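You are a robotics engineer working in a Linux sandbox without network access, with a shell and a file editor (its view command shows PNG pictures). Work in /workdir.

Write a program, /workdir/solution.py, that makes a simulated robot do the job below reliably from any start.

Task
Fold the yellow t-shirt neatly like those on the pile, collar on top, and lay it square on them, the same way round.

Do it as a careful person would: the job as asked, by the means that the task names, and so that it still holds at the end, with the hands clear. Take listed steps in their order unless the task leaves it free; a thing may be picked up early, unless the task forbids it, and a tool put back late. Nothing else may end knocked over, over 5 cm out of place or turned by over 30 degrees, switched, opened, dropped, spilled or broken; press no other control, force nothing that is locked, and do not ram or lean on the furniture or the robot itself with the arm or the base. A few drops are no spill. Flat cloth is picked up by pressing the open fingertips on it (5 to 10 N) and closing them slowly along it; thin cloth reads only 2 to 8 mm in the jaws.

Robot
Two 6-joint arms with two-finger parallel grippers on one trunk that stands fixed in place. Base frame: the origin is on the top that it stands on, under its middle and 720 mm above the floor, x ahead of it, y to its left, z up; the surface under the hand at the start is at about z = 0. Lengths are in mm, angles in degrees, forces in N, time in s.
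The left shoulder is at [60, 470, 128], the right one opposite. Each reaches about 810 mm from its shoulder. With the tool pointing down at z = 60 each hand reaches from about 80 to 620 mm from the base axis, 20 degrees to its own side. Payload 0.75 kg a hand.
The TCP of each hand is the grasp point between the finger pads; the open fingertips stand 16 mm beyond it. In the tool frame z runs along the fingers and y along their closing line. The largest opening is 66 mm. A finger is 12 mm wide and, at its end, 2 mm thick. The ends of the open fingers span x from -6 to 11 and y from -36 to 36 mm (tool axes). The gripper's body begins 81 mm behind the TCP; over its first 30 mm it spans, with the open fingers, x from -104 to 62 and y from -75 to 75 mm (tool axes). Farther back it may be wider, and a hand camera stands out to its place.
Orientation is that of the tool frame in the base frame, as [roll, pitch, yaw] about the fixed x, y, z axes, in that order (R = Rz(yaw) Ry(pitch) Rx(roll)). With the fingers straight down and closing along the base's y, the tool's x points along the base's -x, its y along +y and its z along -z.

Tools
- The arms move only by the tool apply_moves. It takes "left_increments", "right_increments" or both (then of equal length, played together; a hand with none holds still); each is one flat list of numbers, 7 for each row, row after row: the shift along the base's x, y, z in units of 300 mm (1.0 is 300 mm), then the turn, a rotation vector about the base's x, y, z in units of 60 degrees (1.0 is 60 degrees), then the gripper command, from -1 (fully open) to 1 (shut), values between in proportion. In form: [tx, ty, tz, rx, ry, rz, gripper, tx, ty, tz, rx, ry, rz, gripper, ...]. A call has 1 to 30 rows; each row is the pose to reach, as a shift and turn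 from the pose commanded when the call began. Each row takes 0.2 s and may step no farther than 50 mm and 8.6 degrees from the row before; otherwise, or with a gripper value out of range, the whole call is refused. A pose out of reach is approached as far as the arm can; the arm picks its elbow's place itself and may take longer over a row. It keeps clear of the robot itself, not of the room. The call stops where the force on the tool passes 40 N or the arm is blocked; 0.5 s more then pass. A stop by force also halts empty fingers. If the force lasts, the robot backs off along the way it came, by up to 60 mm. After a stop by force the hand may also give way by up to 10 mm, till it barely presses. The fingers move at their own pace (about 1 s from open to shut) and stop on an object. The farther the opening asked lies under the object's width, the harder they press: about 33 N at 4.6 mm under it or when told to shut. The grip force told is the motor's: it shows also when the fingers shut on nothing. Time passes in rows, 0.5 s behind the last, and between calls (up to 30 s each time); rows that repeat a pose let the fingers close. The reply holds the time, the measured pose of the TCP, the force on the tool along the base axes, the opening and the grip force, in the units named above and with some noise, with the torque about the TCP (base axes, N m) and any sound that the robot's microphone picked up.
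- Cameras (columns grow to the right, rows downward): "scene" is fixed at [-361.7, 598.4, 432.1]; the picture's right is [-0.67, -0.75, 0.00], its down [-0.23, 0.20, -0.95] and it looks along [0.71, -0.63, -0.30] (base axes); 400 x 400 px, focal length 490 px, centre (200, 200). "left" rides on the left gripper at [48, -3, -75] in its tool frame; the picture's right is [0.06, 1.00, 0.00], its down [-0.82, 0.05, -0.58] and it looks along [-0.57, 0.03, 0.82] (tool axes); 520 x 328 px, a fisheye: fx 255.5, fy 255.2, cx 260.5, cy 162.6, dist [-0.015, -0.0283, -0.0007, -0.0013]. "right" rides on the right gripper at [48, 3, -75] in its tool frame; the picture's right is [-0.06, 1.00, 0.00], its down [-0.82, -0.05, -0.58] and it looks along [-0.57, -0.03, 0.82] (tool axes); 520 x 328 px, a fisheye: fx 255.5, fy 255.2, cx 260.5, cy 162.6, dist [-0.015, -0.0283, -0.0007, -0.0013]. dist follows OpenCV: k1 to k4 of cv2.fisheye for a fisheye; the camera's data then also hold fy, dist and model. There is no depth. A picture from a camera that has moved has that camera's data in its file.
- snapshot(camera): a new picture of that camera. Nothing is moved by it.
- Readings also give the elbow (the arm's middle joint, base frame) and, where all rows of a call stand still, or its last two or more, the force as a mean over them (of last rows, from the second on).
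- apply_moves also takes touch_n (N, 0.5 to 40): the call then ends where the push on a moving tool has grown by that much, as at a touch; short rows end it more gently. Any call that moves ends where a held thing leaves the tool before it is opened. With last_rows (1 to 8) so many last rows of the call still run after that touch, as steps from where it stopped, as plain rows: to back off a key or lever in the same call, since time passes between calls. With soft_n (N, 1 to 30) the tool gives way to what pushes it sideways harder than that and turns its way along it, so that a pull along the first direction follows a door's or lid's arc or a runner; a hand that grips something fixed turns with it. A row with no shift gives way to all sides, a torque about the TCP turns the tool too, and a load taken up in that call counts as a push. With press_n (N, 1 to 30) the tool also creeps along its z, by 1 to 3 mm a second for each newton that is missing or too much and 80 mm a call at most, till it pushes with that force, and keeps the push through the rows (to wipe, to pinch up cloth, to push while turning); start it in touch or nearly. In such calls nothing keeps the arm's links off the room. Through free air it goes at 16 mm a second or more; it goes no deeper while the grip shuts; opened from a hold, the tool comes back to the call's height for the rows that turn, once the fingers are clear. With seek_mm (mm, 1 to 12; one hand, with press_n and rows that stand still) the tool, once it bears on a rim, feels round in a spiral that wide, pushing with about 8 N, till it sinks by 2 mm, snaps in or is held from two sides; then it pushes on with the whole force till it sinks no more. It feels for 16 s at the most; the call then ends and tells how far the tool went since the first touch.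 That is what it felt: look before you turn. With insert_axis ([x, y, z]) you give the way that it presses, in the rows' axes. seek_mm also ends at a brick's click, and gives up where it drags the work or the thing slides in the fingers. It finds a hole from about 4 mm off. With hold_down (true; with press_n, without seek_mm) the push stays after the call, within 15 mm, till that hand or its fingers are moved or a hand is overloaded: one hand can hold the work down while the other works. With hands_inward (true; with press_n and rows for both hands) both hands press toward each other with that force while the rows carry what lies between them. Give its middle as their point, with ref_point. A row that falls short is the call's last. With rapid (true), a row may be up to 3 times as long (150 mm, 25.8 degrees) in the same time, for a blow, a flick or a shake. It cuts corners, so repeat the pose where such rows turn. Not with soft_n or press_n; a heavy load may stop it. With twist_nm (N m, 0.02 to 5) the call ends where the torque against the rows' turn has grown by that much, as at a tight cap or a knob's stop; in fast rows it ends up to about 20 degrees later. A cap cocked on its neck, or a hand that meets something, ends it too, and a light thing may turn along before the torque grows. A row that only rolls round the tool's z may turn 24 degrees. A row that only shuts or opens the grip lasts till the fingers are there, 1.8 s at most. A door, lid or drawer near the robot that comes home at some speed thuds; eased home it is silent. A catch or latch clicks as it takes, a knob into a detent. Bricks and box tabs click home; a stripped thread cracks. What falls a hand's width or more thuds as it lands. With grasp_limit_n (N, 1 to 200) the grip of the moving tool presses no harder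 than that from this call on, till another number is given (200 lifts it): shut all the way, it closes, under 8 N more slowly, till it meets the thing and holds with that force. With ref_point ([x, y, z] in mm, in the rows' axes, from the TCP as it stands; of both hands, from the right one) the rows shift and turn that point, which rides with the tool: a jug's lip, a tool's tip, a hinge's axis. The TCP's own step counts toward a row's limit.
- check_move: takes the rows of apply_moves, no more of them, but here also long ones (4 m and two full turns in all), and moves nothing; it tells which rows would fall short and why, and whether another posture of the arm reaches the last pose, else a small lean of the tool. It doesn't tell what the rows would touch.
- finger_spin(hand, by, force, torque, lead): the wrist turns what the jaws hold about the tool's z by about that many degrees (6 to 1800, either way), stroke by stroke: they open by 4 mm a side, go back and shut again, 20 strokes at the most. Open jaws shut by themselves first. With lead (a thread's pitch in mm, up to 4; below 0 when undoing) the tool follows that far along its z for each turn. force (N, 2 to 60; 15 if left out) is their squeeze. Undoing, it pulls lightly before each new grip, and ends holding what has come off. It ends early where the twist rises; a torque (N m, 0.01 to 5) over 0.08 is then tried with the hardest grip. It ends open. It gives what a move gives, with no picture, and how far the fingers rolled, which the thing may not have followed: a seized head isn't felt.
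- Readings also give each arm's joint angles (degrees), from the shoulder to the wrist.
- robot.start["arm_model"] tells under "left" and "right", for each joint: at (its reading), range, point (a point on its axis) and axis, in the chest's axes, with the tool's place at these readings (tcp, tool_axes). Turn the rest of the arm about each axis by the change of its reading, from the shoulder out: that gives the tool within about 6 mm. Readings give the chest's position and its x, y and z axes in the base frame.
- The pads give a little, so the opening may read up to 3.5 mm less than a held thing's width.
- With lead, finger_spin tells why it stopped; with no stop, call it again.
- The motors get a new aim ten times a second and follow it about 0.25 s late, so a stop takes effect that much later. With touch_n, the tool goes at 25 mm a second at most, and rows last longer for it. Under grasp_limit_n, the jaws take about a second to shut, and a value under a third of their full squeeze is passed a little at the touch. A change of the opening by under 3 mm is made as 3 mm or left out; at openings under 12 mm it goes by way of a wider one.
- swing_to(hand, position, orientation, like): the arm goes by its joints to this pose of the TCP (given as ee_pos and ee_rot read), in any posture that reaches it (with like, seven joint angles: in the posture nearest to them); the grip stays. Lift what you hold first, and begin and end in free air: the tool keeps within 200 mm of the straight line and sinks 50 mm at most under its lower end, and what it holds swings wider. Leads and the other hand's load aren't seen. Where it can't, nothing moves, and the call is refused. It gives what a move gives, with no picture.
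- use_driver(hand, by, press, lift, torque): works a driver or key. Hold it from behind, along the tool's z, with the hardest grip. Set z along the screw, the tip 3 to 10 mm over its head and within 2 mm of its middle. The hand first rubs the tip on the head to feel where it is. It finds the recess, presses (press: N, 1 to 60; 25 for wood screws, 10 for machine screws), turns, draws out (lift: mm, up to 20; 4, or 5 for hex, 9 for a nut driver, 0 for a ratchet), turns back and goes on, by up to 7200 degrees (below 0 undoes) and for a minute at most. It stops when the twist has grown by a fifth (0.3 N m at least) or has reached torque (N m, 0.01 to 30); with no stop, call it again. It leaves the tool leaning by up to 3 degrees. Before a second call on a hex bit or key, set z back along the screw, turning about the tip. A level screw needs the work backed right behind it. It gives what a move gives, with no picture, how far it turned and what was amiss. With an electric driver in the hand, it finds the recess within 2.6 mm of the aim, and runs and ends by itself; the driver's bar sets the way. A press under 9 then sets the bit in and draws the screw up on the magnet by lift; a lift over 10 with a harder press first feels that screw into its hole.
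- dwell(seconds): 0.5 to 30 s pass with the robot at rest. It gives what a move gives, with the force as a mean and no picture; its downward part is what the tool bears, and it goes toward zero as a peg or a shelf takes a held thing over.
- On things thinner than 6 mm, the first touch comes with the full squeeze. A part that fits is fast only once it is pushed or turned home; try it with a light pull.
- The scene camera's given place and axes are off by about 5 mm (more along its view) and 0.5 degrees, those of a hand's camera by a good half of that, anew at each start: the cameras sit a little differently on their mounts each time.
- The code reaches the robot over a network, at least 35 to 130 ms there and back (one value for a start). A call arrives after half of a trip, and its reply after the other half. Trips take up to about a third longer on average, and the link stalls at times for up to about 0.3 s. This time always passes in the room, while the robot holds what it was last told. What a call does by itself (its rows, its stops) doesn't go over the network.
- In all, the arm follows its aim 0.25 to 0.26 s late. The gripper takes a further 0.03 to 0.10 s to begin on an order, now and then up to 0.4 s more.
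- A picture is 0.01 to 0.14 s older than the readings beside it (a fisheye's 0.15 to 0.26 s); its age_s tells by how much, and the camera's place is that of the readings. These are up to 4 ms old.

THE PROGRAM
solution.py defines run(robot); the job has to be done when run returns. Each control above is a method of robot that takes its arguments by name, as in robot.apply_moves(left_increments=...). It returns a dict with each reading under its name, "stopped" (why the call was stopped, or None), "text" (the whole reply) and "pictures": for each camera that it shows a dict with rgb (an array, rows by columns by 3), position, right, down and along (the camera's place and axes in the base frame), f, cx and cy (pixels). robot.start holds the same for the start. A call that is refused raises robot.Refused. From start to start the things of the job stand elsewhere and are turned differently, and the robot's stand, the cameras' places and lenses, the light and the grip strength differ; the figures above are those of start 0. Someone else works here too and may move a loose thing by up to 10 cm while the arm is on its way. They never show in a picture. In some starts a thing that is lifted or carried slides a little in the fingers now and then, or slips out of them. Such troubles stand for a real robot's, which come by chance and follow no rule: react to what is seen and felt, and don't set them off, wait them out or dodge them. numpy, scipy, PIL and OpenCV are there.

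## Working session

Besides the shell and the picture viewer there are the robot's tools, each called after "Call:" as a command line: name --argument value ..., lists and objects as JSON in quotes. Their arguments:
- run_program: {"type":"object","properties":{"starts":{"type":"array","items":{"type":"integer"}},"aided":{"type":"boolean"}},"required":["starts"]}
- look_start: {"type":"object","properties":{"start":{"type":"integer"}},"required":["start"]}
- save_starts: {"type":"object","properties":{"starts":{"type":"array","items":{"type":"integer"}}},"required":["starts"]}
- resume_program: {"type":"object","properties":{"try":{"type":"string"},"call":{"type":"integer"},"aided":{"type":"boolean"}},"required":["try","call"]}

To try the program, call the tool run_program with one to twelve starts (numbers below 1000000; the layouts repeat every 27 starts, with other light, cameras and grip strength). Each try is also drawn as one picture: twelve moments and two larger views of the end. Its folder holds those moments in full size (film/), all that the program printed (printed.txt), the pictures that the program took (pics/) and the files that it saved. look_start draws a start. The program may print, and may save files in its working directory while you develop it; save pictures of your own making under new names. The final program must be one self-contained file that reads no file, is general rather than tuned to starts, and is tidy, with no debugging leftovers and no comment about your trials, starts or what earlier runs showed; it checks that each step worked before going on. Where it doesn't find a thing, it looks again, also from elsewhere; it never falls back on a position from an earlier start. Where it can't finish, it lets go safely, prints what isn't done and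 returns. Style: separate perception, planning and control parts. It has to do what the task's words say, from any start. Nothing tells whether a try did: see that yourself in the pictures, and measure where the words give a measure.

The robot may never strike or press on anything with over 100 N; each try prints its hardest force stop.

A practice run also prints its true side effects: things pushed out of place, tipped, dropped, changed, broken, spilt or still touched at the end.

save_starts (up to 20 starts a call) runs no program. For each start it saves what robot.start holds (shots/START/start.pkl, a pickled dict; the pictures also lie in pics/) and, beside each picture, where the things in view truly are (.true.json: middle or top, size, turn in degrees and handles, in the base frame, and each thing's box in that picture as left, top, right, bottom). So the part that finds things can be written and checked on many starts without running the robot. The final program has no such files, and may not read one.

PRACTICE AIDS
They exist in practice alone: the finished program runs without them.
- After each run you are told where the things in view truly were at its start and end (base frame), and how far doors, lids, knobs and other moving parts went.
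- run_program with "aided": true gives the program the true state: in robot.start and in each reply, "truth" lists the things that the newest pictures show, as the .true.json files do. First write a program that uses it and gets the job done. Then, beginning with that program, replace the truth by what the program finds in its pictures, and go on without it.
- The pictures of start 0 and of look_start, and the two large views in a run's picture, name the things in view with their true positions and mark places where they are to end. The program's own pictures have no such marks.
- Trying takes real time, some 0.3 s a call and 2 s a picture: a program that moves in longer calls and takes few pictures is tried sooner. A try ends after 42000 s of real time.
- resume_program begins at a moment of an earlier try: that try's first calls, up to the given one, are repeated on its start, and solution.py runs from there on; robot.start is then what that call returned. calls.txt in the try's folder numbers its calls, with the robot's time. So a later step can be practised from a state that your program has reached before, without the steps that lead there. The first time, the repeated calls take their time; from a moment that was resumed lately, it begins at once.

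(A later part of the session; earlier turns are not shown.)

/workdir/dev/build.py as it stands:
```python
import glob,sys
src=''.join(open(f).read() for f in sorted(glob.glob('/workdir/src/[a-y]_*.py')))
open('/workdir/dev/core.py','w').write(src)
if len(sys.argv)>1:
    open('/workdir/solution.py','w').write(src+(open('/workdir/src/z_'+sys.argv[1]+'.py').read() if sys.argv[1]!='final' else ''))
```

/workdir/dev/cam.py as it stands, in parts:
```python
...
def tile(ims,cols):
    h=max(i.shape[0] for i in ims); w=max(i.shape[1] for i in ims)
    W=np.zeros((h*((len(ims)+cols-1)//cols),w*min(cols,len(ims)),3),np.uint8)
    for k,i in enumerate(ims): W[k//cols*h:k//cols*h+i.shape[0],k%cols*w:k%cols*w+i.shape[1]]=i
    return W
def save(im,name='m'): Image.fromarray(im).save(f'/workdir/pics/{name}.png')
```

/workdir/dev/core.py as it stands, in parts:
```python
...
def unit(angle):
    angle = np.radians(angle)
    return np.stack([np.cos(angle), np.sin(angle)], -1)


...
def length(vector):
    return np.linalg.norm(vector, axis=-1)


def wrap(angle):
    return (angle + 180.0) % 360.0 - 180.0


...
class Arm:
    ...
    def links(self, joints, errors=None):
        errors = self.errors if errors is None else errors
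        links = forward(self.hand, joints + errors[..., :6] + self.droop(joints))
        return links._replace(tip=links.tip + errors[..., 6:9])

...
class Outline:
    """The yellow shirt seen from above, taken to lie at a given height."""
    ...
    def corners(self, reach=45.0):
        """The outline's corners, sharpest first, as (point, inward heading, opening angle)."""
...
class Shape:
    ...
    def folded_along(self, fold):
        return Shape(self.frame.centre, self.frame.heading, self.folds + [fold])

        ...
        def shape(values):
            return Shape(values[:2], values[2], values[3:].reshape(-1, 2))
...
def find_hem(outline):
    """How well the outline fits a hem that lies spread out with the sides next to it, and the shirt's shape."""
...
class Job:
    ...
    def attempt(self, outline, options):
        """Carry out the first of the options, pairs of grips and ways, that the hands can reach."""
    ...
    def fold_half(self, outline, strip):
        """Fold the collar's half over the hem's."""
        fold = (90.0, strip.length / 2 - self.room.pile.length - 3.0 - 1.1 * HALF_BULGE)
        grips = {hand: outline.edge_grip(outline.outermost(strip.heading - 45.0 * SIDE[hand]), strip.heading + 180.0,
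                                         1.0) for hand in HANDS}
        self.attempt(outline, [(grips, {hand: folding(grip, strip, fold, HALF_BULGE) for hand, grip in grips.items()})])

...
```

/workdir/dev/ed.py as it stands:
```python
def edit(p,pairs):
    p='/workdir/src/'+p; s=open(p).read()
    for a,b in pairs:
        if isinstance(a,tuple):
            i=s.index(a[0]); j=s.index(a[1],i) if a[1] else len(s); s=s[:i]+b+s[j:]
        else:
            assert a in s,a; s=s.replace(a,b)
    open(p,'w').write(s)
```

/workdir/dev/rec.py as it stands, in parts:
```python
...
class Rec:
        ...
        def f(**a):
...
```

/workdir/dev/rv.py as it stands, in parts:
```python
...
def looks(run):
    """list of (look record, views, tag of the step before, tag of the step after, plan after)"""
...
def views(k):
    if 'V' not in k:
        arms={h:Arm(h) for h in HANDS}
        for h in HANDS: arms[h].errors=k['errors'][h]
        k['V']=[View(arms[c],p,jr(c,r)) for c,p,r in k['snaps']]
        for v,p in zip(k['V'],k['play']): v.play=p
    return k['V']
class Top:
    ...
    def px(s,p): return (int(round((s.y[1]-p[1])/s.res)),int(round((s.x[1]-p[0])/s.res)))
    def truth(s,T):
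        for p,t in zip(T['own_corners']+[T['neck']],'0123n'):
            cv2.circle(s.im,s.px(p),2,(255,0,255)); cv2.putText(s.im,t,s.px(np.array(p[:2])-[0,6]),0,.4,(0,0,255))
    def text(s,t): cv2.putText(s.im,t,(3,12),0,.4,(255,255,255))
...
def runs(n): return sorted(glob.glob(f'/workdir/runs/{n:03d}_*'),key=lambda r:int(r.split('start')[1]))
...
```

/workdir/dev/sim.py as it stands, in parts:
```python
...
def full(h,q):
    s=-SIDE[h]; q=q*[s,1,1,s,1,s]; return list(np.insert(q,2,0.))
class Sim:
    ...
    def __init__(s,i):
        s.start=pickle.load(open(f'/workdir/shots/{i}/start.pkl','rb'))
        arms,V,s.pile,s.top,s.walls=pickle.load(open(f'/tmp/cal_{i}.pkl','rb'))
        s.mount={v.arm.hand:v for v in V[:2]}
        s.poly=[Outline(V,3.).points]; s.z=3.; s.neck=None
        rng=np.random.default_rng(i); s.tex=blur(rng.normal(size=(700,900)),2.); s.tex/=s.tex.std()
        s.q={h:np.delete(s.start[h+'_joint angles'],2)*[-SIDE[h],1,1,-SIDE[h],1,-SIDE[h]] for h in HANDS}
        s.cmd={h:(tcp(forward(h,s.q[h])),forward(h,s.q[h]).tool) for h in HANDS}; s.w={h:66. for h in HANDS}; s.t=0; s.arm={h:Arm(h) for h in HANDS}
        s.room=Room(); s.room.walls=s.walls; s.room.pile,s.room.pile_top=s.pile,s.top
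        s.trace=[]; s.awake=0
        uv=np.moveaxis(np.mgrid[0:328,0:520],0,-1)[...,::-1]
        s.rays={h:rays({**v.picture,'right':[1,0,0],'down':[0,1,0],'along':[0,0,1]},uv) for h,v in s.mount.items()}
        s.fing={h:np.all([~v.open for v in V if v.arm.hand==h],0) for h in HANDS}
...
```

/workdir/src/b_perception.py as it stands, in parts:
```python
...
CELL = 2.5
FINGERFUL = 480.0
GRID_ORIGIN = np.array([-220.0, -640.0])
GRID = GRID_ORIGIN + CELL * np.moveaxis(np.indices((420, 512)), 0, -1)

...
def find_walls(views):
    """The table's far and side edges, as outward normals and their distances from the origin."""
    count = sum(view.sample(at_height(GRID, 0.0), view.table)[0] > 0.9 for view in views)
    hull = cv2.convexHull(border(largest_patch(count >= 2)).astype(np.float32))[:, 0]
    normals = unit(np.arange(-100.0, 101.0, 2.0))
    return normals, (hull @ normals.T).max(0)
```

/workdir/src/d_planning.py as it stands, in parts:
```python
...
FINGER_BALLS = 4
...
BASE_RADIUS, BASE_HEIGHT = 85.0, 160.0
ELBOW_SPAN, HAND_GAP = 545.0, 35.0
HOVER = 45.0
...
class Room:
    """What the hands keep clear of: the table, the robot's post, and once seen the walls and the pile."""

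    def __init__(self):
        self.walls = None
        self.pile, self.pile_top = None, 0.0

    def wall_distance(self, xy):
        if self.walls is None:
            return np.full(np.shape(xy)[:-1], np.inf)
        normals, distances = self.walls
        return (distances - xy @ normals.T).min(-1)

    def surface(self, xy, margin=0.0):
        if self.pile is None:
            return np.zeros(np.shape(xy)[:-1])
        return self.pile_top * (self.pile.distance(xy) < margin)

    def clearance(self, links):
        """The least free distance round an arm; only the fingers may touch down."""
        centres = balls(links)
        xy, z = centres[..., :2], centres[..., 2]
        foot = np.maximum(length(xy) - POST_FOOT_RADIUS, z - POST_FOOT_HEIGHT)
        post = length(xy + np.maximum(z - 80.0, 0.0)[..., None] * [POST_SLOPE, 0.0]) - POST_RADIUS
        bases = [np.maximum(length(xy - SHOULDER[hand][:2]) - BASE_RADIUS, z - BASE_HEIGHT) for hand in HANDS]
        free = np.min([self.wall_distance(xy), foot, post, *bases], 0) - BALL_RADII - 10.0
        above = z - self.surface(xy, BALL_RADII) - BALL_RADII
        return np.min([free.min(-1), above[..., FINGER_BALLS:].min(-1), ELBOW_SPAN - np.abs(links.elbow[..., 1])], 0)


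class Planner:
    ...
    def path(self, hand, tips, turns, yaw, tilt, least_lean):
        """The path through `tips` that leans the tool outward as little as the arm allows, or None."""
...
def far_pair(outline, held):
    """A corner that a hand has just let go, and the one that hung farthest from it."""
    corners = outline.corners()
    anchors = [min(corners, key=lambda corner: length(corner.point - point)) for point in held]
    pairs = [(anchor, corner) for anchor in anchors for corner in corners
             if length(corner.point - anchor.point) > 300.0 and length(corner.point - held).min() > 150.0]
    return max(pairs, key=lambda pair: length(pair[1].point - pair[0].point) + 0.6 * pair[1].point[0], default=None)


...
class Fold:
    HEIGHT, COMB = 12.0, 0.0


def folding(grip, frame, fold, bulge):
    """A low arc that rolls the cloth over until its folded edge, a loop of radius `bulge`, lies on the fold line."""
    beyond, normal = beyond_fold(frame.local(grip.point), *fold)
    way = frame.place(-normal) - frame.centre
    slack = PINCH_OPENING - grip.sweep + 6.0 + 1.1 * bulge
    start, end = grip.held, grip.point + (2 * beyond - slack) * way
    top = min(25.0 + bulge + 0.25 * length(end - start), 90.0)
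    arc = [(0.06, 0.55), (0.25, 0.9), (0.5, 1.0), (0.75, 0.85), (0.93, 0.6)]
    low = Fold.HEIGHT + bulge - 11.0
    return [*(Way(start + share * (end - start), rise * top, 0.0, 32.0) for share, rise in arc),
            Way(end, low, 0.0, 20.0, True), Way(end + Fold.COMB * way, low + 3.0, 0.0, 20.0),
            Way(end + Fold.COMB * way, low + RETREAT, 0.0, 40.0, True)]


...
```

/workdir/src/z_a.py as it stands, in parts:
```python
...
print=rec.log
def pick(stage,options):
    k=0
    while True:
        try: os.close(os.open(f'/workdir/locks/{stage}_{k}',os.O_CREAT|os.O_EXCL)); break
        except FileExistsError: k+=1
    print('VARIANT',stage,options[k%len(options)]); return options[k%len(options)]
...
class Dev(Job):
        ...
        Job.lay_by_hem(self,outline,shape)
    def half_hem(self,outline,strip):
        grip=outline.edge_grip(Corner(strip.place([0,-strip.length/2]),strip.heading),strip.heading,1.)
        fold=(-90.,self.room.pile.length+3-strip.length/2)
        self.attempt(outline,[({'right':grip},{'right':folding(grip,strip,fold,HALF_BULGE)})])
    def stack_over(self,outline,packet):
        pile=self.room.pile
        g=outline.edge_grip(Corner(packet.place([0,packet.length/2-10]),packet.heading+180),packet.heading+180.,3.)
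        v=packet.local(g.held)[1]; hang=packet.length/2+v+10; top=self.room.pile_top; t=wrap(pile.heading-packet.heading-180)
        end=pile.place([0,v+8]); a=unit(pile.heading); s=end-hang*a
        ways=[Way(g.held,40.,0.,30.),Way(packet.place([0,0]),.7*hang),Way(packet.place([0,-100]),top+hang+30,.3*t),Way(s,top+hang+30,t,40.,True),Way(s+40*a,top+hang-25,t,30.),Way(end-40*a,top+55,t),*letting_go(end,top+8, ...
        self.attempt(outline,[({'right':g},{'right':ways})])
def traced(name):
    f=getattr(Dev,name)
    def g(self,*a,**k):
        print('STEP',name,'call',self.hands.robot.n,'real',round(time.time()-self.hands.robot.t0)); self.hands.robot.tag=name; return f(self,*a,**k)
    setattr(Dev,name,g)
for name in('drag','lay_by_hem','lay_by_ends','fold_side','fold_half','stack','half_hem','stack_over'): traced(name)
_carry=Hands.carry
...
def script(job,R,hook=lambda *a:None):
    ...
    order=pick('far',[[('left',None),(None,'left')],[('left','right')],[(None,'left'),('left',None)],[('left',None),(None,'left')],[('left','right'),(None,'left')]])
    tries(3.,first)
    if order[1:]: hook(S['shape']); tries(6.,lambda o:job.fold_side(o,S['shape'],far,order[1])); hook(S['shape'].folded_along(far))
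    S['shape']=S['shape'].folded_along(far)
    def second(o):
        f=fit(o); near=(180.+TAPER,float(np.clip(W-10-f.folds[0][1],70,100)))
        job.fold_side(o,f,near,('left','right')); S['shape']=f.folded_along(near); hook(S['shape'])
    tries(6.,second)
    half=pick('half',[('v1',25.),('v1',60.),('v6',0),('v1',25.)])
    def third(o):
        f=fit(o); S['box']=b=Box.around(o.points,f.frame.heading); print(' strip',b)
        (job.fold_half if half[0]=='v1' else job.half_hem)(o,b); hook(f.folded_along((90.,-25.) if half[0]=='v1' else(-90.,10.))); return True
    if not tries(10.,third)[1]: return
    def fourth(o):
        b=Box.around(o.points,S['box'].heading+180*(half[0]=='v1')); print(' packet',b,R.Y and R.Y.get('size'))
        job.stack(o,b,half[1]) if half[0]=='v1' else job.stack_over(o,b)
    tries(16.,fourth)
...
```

View /workdir/pics/a.png

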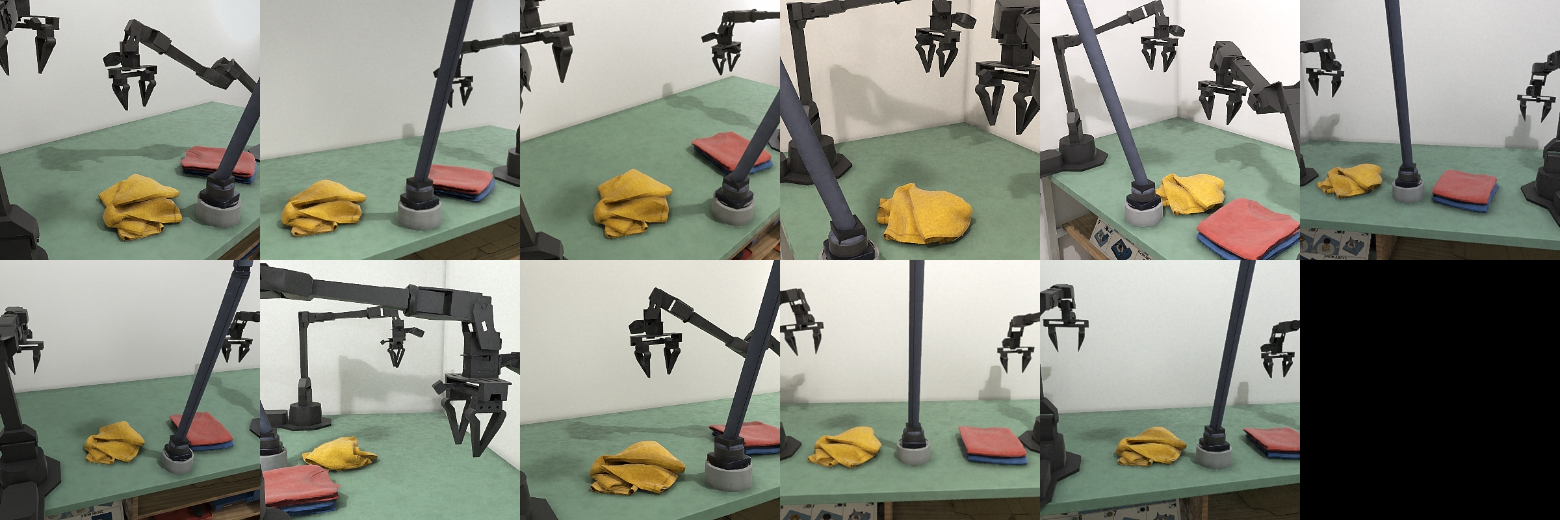

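```bash
cd /workdir/dev && python3 - <<'EOF'
from ed import edit
edit('b_perception.py',[('''    normals = unit(np.arange(-100.0, 101.0, 2.0))
    return normals, (hull @ normals.T).max(0)''','''    normals = unit(np.arange(-90.0, 91.0, 2.0))
    return normals, np.maximum((hull @ normals.T).max(0), LEAST_SIDE_ROOM * np.abs(normals[:, 1]))'''),
('FINGERFUL = 480.0\n','FINGERFUL = 480.0\nLEAST_SIDE_ROOM = 600.0\n')])
edit('d_planning.py',[('ELBOW_SPAN, HAND_GAP = 545.0, 35.0','ELBOW_RADIUS, HAND_GAP = 55.0, 35.0'),
('        self.walls = None\n','        self.walls = unit(np.array([-90.0, 90.0])), np.full(2, LEAST_SIDE_ROOM)\n'),
('''        if self.walls is None:
            return np.full(np.shape(xy)[:-1], np.inf)
''',''),
('''        return np.min([free.min(-1), above[..., FINGER_BALLS:].min(-1), ELBOW_SPAN - np.abs(links.elbow[..., 1])], 0)''',
'''        elbow = self.wall_distance(links.elbow[..., :2]) - ELBOW_RADIUS
        return np.min([free.min(-1), above[..., FINGER_BALLS:].min(-1), elbow], 0)'''),
('the table, the robot\'s post, and once seen the walls and the pile.','the table, the walls, the robot\'s post and the pile.')])
edit('z_a.py',[("        self.attempt(outline,[({'right':g},{'right':ways})])","        self.attempt(outline,[({'right':g},{'right':[w._replace(turn=w.turn*k) for w in ways]}) for k in (1,1-360/abs(t))])"),
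("t=wrap(pile.heading-packet.heading-180)","t=wrap(pile.heading-packet.heading-180)")])
EOF
sed -i 's/s.room.walls=s.walls;/s.room.walls=(s.walls[0][5:-5],s.walls[1][5:-5]);/' sim.py; python3 build.py;  rm -f ../locks/*; touch ../locks/half_0 ../locks/half_1; python3 dry.py 5 | cut -c1-200;  rm -f ../locks/*; touch ../locks/half_0 ../locks/half_1; python3 dry.py 2 | tail -4 | cut -c1-200
```

```text
pile Box(centre=array([  55.9, -176. ]), heading=-11.909751892089844, width=np.float64(177.7512621562219), length=np.float64(217.7857090316288)) 44.0 placement Box(centre=array([360.,  60.]), heading=
5 drag cpu 22.7 sim 16.1 awake 12.4  l [ 22. 318.] skew 0 lean 7/65/0 top 520
5 lay_by_ends cpu 1.3 sim 18.2 awake 10.6  l [508. 387.] skew 0 lean 0/10/10 top 340 r [323.   6.] skew 0 lean 0/10/10 top 340
VARIANT sweep 20.0
VARIANT flip {}
5 lay_by_hem cpu 1.2 sim 21.2 awake 14.6  l [237. 211.] skew 0 lean 0/45/42 top 425 r [234. -81.] skew 0 lean 0/90/0 top 425
VARIANT release (12.0, 0.0)
VARIANT far [('left', None), (None, 'left')]
 misfit 5.1 -> 0.7 [363.3  69.2] 110.3 []
 seam 5.388730203808469e-05
5 fold_side cpu 1.1 sim 11.1 awake 8.0  l [542. 242.] skew 0 lean 0/0/0 top 88
5 fold_side cpu 1.2 sim 10.1 awake 7.0  l [564. -39.] skew 0 lean 42/42/29 top 87
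 misfit 0.8 -> 0.6 [364.2  69.6] 110.2 [-1.9 84.7]
5 fold_side cpu 1.2 sim 15.0 awake 7.8  l [115.  84.] skew 0 lean 0/0/0 top 88 r [ 296. -172.] skew 0 lean 0/0/0 top 87
VARIANT half ('v6', 0)
 misfit 0.9 -> 0.6 [364.   69.5] 110.0 [ -1.7  83.7 182.3  87.7]
 strip Box(centre=array([362. ,  66.2]), heading=np.float64(110.05974960327148), width=np.float64(185.25355091528684), length=np.float64(420.3467723076383))
5 half_hem cpu 1.3 sim 12.7 awake 8.4  r [ 432. -128.] skew 0 lean 0/40/35 top 94
 packet Box(centre=array([327.7, 161.8]), heading=np.float64(110.27618026733398), width=np.float64(182.94890977312025), length=np.float64(217.63989502480666)) None
UNREACHABLE the hands cannot reach the shirt as it lies
on the pile: [-382.4  198. ] 32.08442687988281 205.14286235781628 185.01075613806432 0.0002953085036307949 None
5 total sim 254 awake 69
 packet Box(centre=array([311.2, 173.8]), heading=np.float64(122.29215240478516), width=np.float64(183.97228380423934), length=np.float64(217.8481337246905)) None
UNREACHABLE the hands cannot reach the shirt as it lies
on the pile: [-404.1   45.2] 135.7754669189453 164.2925120288187 209.80587777573913 0.00020925792453657503 None
2 total sim 256 awake 69
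```

```bash
cd /workdir/dev && python3 - <<'EOF'
from ed import edit
edit('z_a.py',[(("    def half_hem(","def traced"),""),(",'half_hem','stack_over'): traced","): traced"),
("half=pick('half',[('v1',25.),('v1',60.),('v6',0),('v1',25.)])","half=pick('half',[(90.,25.),(140.,60.),(90.,60.),(140.,25.)]); Fold.TOP=half[0]"),
("(job.fold_half if half[0]=='v1' else job.half_hem)(o,b); hook(f.folded_along((90.,-25.) if half[0]=='v1' else(-90.,10.))); return True","job.fold_half(o,b); hook(f.folded_along((90.,-25.))); return True"),
("+180*(half[0]=='v1'))","+180)"),(" if half[0]=='v1' else job.stack_over(o,b)","")])
edit('d_planning.py',[("HEIGHT, COMB = 12.0, 0.0","HEIGHT, COMB, TOP = 12.0, 0.0, 90.0"),("0.25 * length(end - start), 90.0)","0.28 * length(end - start), Fold.TOP)")])
EOF
python3 build.py; python3 - <<'EOF'
import sys; sys.path.insert(0,'/workdir/dev')
from rv import *
for r in runs(18):
    K=looks(r)
    for i,k in enumerate(K):
        if k['before'] in('drag','lay_by_ends') and i and K[i-1]['plans'] and (i==1 or K[i-1]['before']!=k['before'] or np.abs(K[i-1]['points'].mean(0)-k['points'].mean(0)).max()>5):
            o=Outline(views(k),3.); held=[p[0][-1,:2] for p in K[i-1]['plans'][-1]['paths'].values()]
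            m,_=find_hem(o); oc=np.array(k['truth']['own_corners'])[:,:2]
            pr=far_pair(o,held)
            print(r.split('start')[1],i,k['before'],'hem',round(m,1),None if m<7 or not pr else [(int(length(oc-c.point).argmin()),int(length(oc-c.point).min()),c.point.round().tolist()) for c in pr])
EOF
```

```text
0 1 drag hem 24.6 [(3, 7, [553.0, 354.0]), (2, 54, [381.0, -25.0])]
0 2 lay_by_ends hem 11.4 [(3, 3, [585.0, 305.0]), (1, 7, [285.0, -95.0])]
1 1 drag hem inf [(3, 14, [559.0, 358.0]), (2, 40, [305.0, -12.0])]
1 2 lay_by_ends hem 3.0 None
1 4 drag hem inf [(2, 117, [570.0, 343.0]), (0, 6, [379.0, -5.0])]
1 5 lay_by_ends hem 13.1 [(1, 8, [584.0, -98.0]), (3, 15, [322.0, 307.0])]
1 6 drag hem inf [(3, 13, [561.0, 366.0]), (1, 9, [228.0, -10.0])]
1 7 lay_by_ends hem 15.1 [(1, 14, [597.0, -111.0]), (3, 198, [401.0, 285.0])]
1 8 drag hem inf [(3, 13, [550.0, 358.0]), (1, 8, [356.0, -98.0])]
1 9 lay_by_ends hem 15.5 [(3, 5, [588.0, 356.0]), (2, 82, [374.0, -12.0])]
2 1 drag hem 21.9 [(3, 3, [553.0, 350.0]), (2, 25, [314.0, -48.0])]
2 2 lay_by_ends hem 3.9 None
3 1 drag hem 31.4 [(3, 2, [559.0, 351.0]), (2, 16, [352.0, -5.0])]
3 2 lay_by_ends hem 2.5 None
4 1 drag hem inf [(3, 4, [554.0, 351.0]), (2, 84, [377.0, -22.0])]
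4 2 lay_by_ends hem 18.0 [(3, 6, [584.0, 296.0]), (2, 8, [388.0, -135.0])]
4 3 lay_by_ends hem 39.5 [(3, 10, [608.0, 302.0]), (1, 8, [402.0, -140.0])]
4 4 drag hem inf [(3, 5, [553.0, 355.0]), (1, 36, [369.0, -40.0])]
4 5 lay_by_ends hem 42.5 [(3, 8, [591.0, 305.0]), (1, 8, [389.0, -136.0])]
4 6 drag hem inf [(3, 3, [555.0, 355.0]), (2, 13, [326.0, -59.0])]
4 7 lay_by_ends hem 2.9 None
4 9 drag hem inf [(2, 128, [557.0, 355.0]), (0, 7, [393.0, -39.0])]
4 10 lay_by_ends hem 23.4 [(0, 25, [582.0, -155.0]), (2, 7, [389.0, 264.0])]
5 1 drag hem 26.8 [(3, 11, [510.0, 392.0]), (2, 42, [402.0, 12.0])]
5 2 lay_by_ends hem 12.9 [(1, 26, [552.0, -116.0]), (3, 190, [357.0, 240.0])]
5 3 drag hem inf [(3, 13, [500.0, 397.0]), (1, 43, [225.0, 22.0])]
5 4 lay_by_ends hem 13.7 [(1, 15, [534.0, -146.0]), (3, 188, [360.0, 258.0])]
5 5 drag hem inf [(3, 9, [501.0, 394.0]), (1, 36, [182.0, 58.0])]
5 6 lay_by_ends hem 16.4 [(3, 2, [540.0, 305.0]), (2, 90, [382.0, -95.0])]
5 7 lay_by_ends hem 1.8 None
5 9 drag hem inf [(2, 7, [510.0, 387.0]), (0, 7, [202.0, 26.0])]
5 10 lay_by_ends hem 17.6 [(0, 17, [536.0, -149.0]), (2, 190, [365.0, 245.0])]
5 11 drag hem inf [(2, 1, [509.0, 386.0]), (0, 14, [225.0, -15.0])]
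6 1 drag hem inf [(3, 10, [557.0, 355.0]), (2, 15, [294.0, -32.0])]
6 2 lay_by_ends hem 2.9 None
10 1 drag hem inf [(3, 10, [554.0, 356.0]), (2, 89, [339.0, -29.0])]
10 2 lay_by_ends hem 16.4 [(3, 12, [582.0, 325.0]), (2, 10, [400.0, -105.0])]
10 3 lay_by_ends hem inf [(3, 19, [586.0, 337.0]), (0, 42, [415.0, -25.0])]
10 4 drag hem inf [(3, 19, [560.0, 353.0]), (1, 17, [218.0, 0.0])]
10 5 lay_by_ends hem 12.3 [(1, 22, [574.0, -138.0]), (3, 195, [393.0, 268.0])]
15 1 drag hem 36.6 [(3, 4, [560.0, 350.0]), (2, 13, [268.0, -22.0])]
15 2 lay_by_ends hem 2.4 None
15 4 lay_by_ends hem 6.5 None
21 1 drag hem 29.5 [(3, 9, [493.0, 382.0]), (2, 73, [334.0, -13.0])]
21 2 lay_by_ends hem 4.3 None
21 4 drag hem inf [(2, 6, [497.0, 398.0]), (3, 91, [396.0, -1.0])]
21 5 lay_by_ends hem 12.0 [(0, 28, [560.0, -165.0]), (2, 204, [361.0, 229.0])]
22 1 drag hem inf [(3, 5, [547.0, 362.0]), (2, 9, [299.0, -22.0])]
22 2 lay_by_ends hem 2.9 None
```

```bash
cd /workdir/dev && python3 - <<'EOF'
import sys; sys.path.insert(0,'/workdir/dev')
from rv import *
import pickle
ims=[]; D=[]
for n in (17,18):
  for r in runs(n):
    try: K=looks(r)
    except Exception: continue
    for i,k in enumerate(K):
        if k['before'] in('drag','lay_by_ends') and i and K[i-1]['plans']:
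            o=Outline(views(k),3.); held=[p[0][-1,:2] for p in K[i-1]['plans'][-1]['paths'].values()]
            m,_=find_hem(o)
            if k['before']=='lay_by_ends' and m>7:
                t=Top(views(k),3,x=(200,680),y=(-240,420),res=2.2); t.truth(k['truth']); t.text(f"{r.split('start')[1]}#{i} {m:.0f}")
                for c in o.corners(): cv2.putText(t.im,str(int(c.angle)),t.px(c.point-25*unit(c.inward)+[0,20]),0,.4,(255,255,255))
                ims.append(t.im)
save(tile(ims,5),'a')
EOF
```

```text
(no output)
```

View /workdir/pics/a.png

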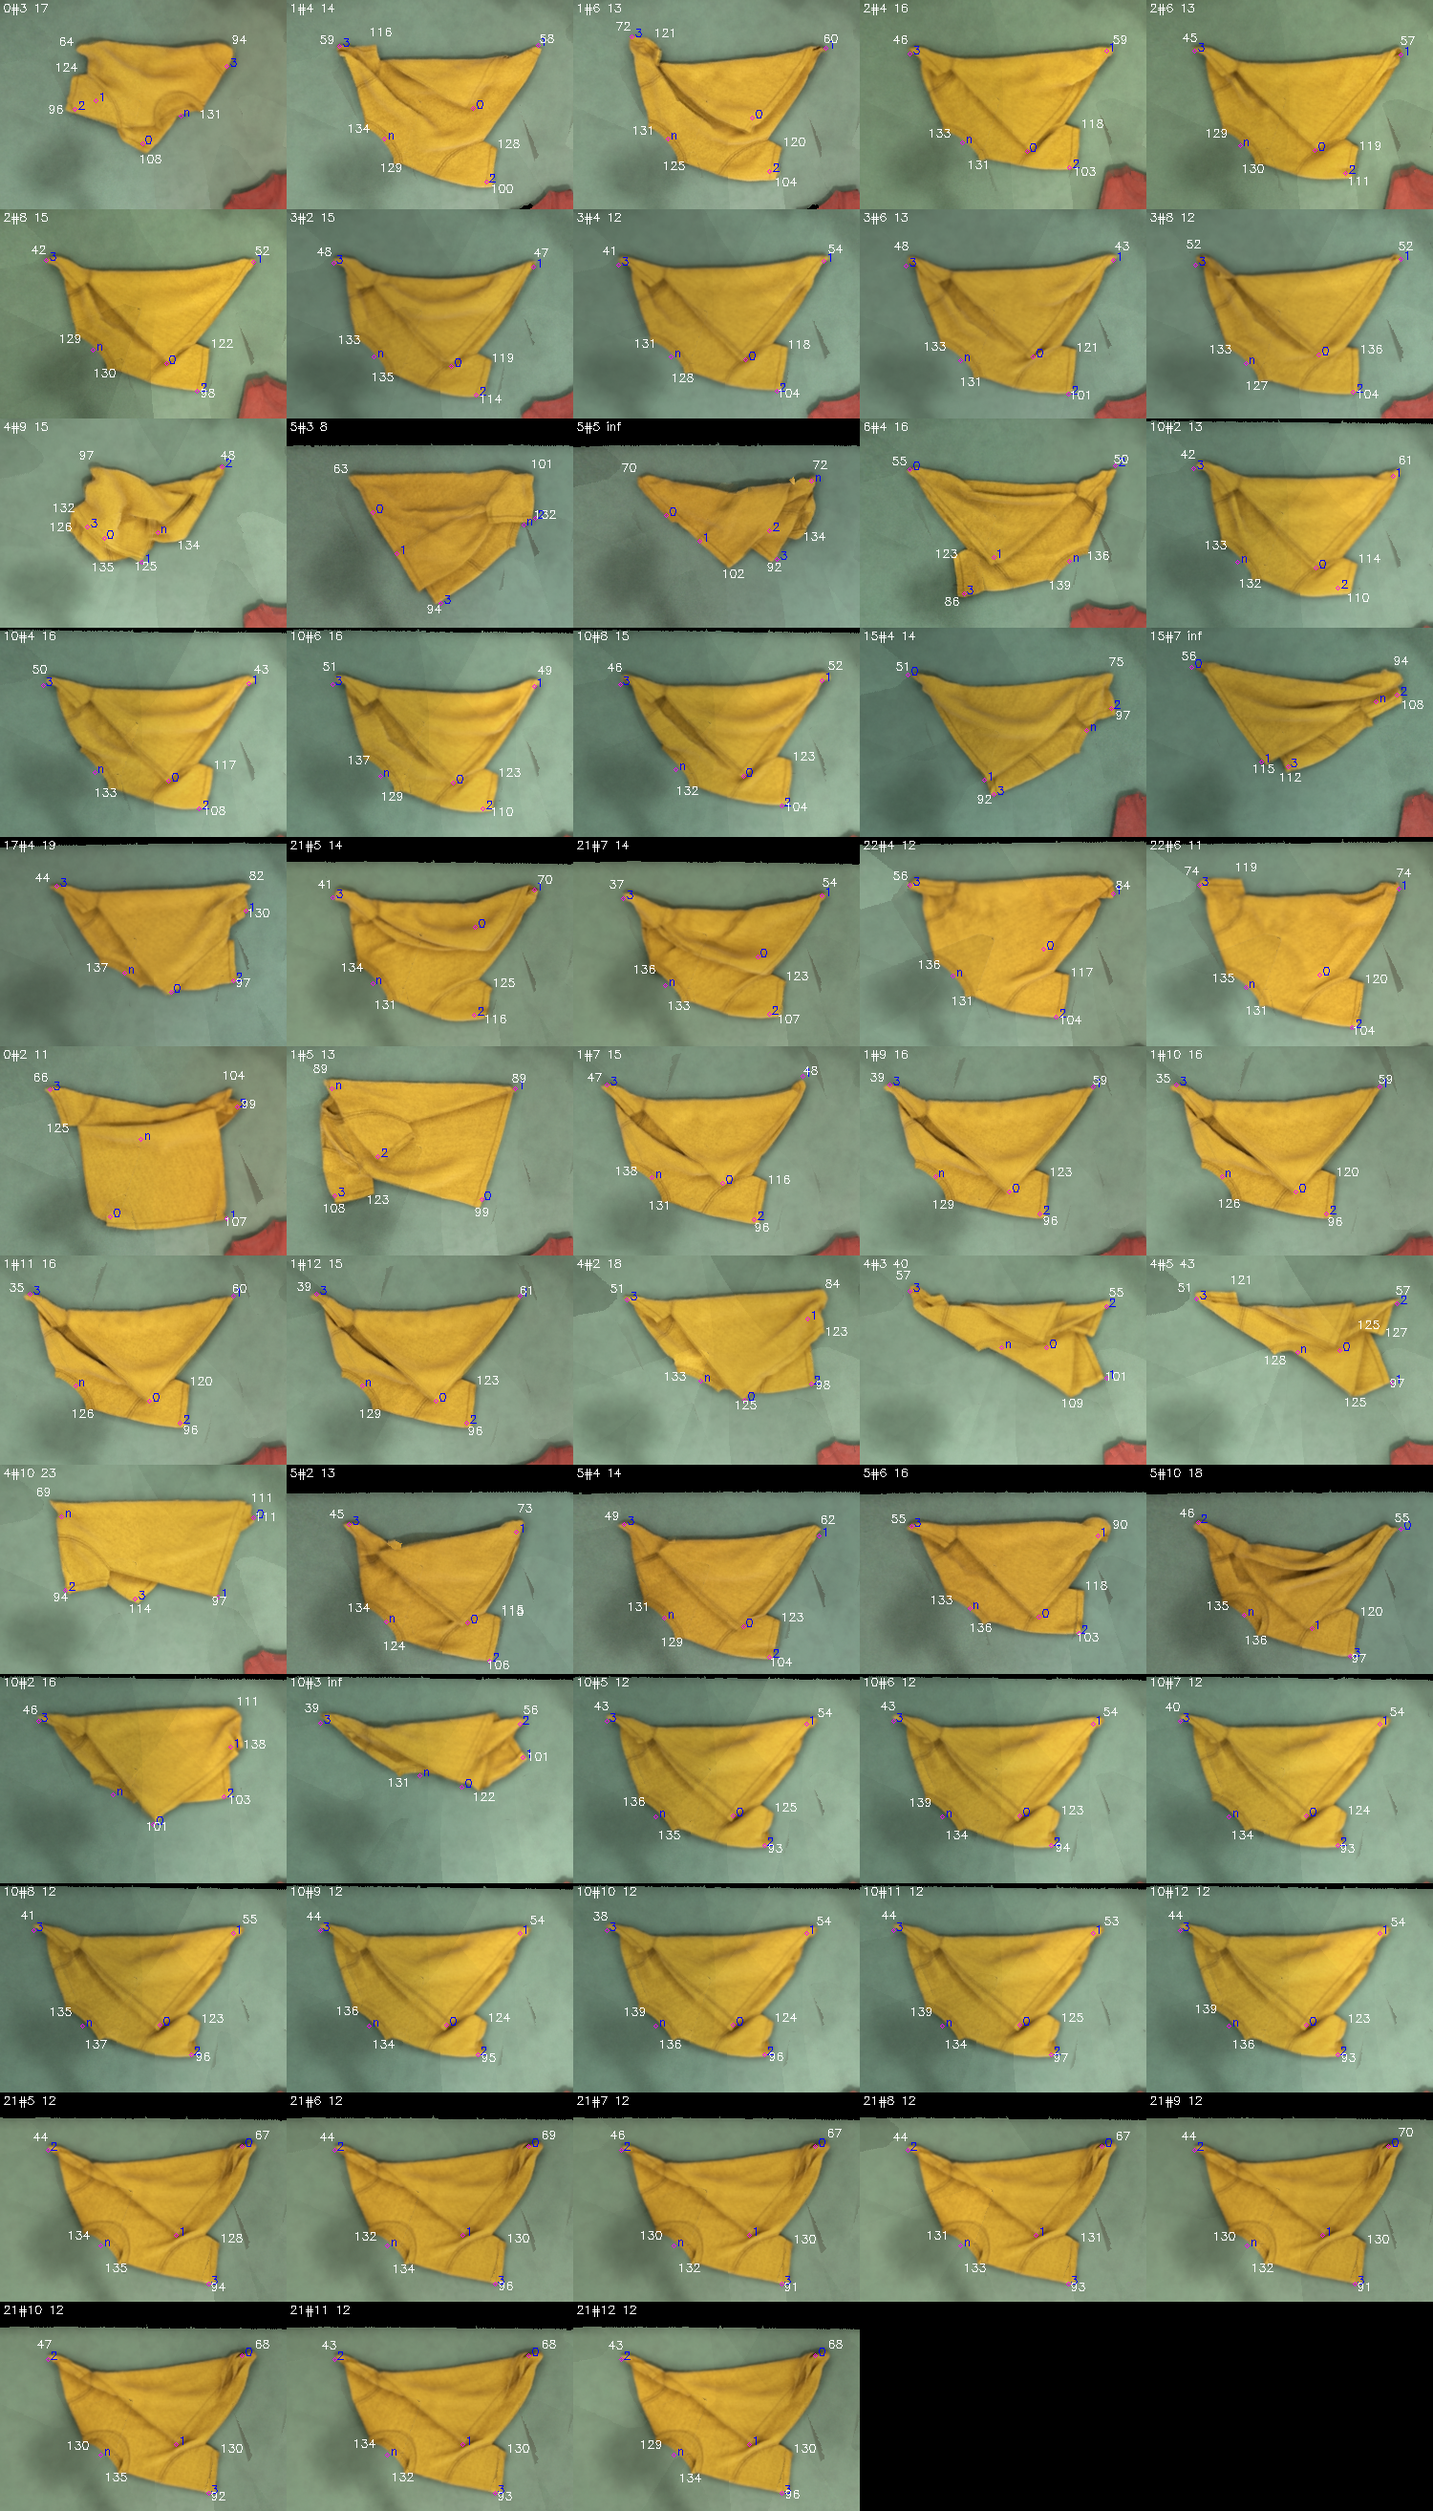

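```bash
cd /workdir/dev && python3 - <<'EOF'
from ed import edit
edit('d_planning.py',[(('    """A corner that a hand has just let go','RISE = '),'''    """A corner that a hand has just let go, and a far one that hung from it.

    Hung from one hand, the other sleeve trails on the outer side; hung from two, it is the sharpest corner below.
    """
    def promise(pair):
        anchor, corner = pair
        return length(corner.point - anchor.point) + (0.6 * corner.point[0] if len(held) == 1 else -4.0 * corner.angle)

    corners = outline.corners()
    anchors = [min(corners, key=lambda corner: length(corner.point - point)) for point in held]
    pairs = [(anchor, corner) for anchor in anchors for corner in corners
             if length(corner.point - anchor.point) > 300.0 and length(corner.point - held).min() > 150.0]
    return max(pairs, key=promise, default=None)


''')])
EOF
python3 build.py a && rm -f ../locks/* && python3 dry.py 21 | cut -c1-160 | tail -8; rm -f ../locks/*
```

```text
VARIANT half (90.0, 25.0)
 misfit 0.9 -> 0.6 [373.7  59.6] 108.5 [ -1.9  85.7 182.   89.2]
 strip Box(centre=array([372.8,  56.7]), heading=np.float64(108.55082130432129), width=np.float64(189.01072315385494), length=np.float64(420.4326697331776))
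21 fold_half cpu 1.2 sim 20.8 awake 9.8  l [391. 263.] skew 0 lean 0/45/45 top 94 r [235. 209.] skew 20 lean 42/42/30 top 94
 packet Box(centre=array([417. , -75.4]), heading=np.float64(288.35304069519043), width=np.float64(185.6440167441848), length=np.float64(232.8579979189394)) Non
21 stack cpu 1.4 sim 15.1 awake 10.8  r [381.  32.] skew -0 lean 7/7/0 top 118
on the pile: [-0.1  0.3] 0.3502960205078125 183.32510262945746 224.3960009787831 0.1211222033746948 None
21 total sim 304 awake 80
```

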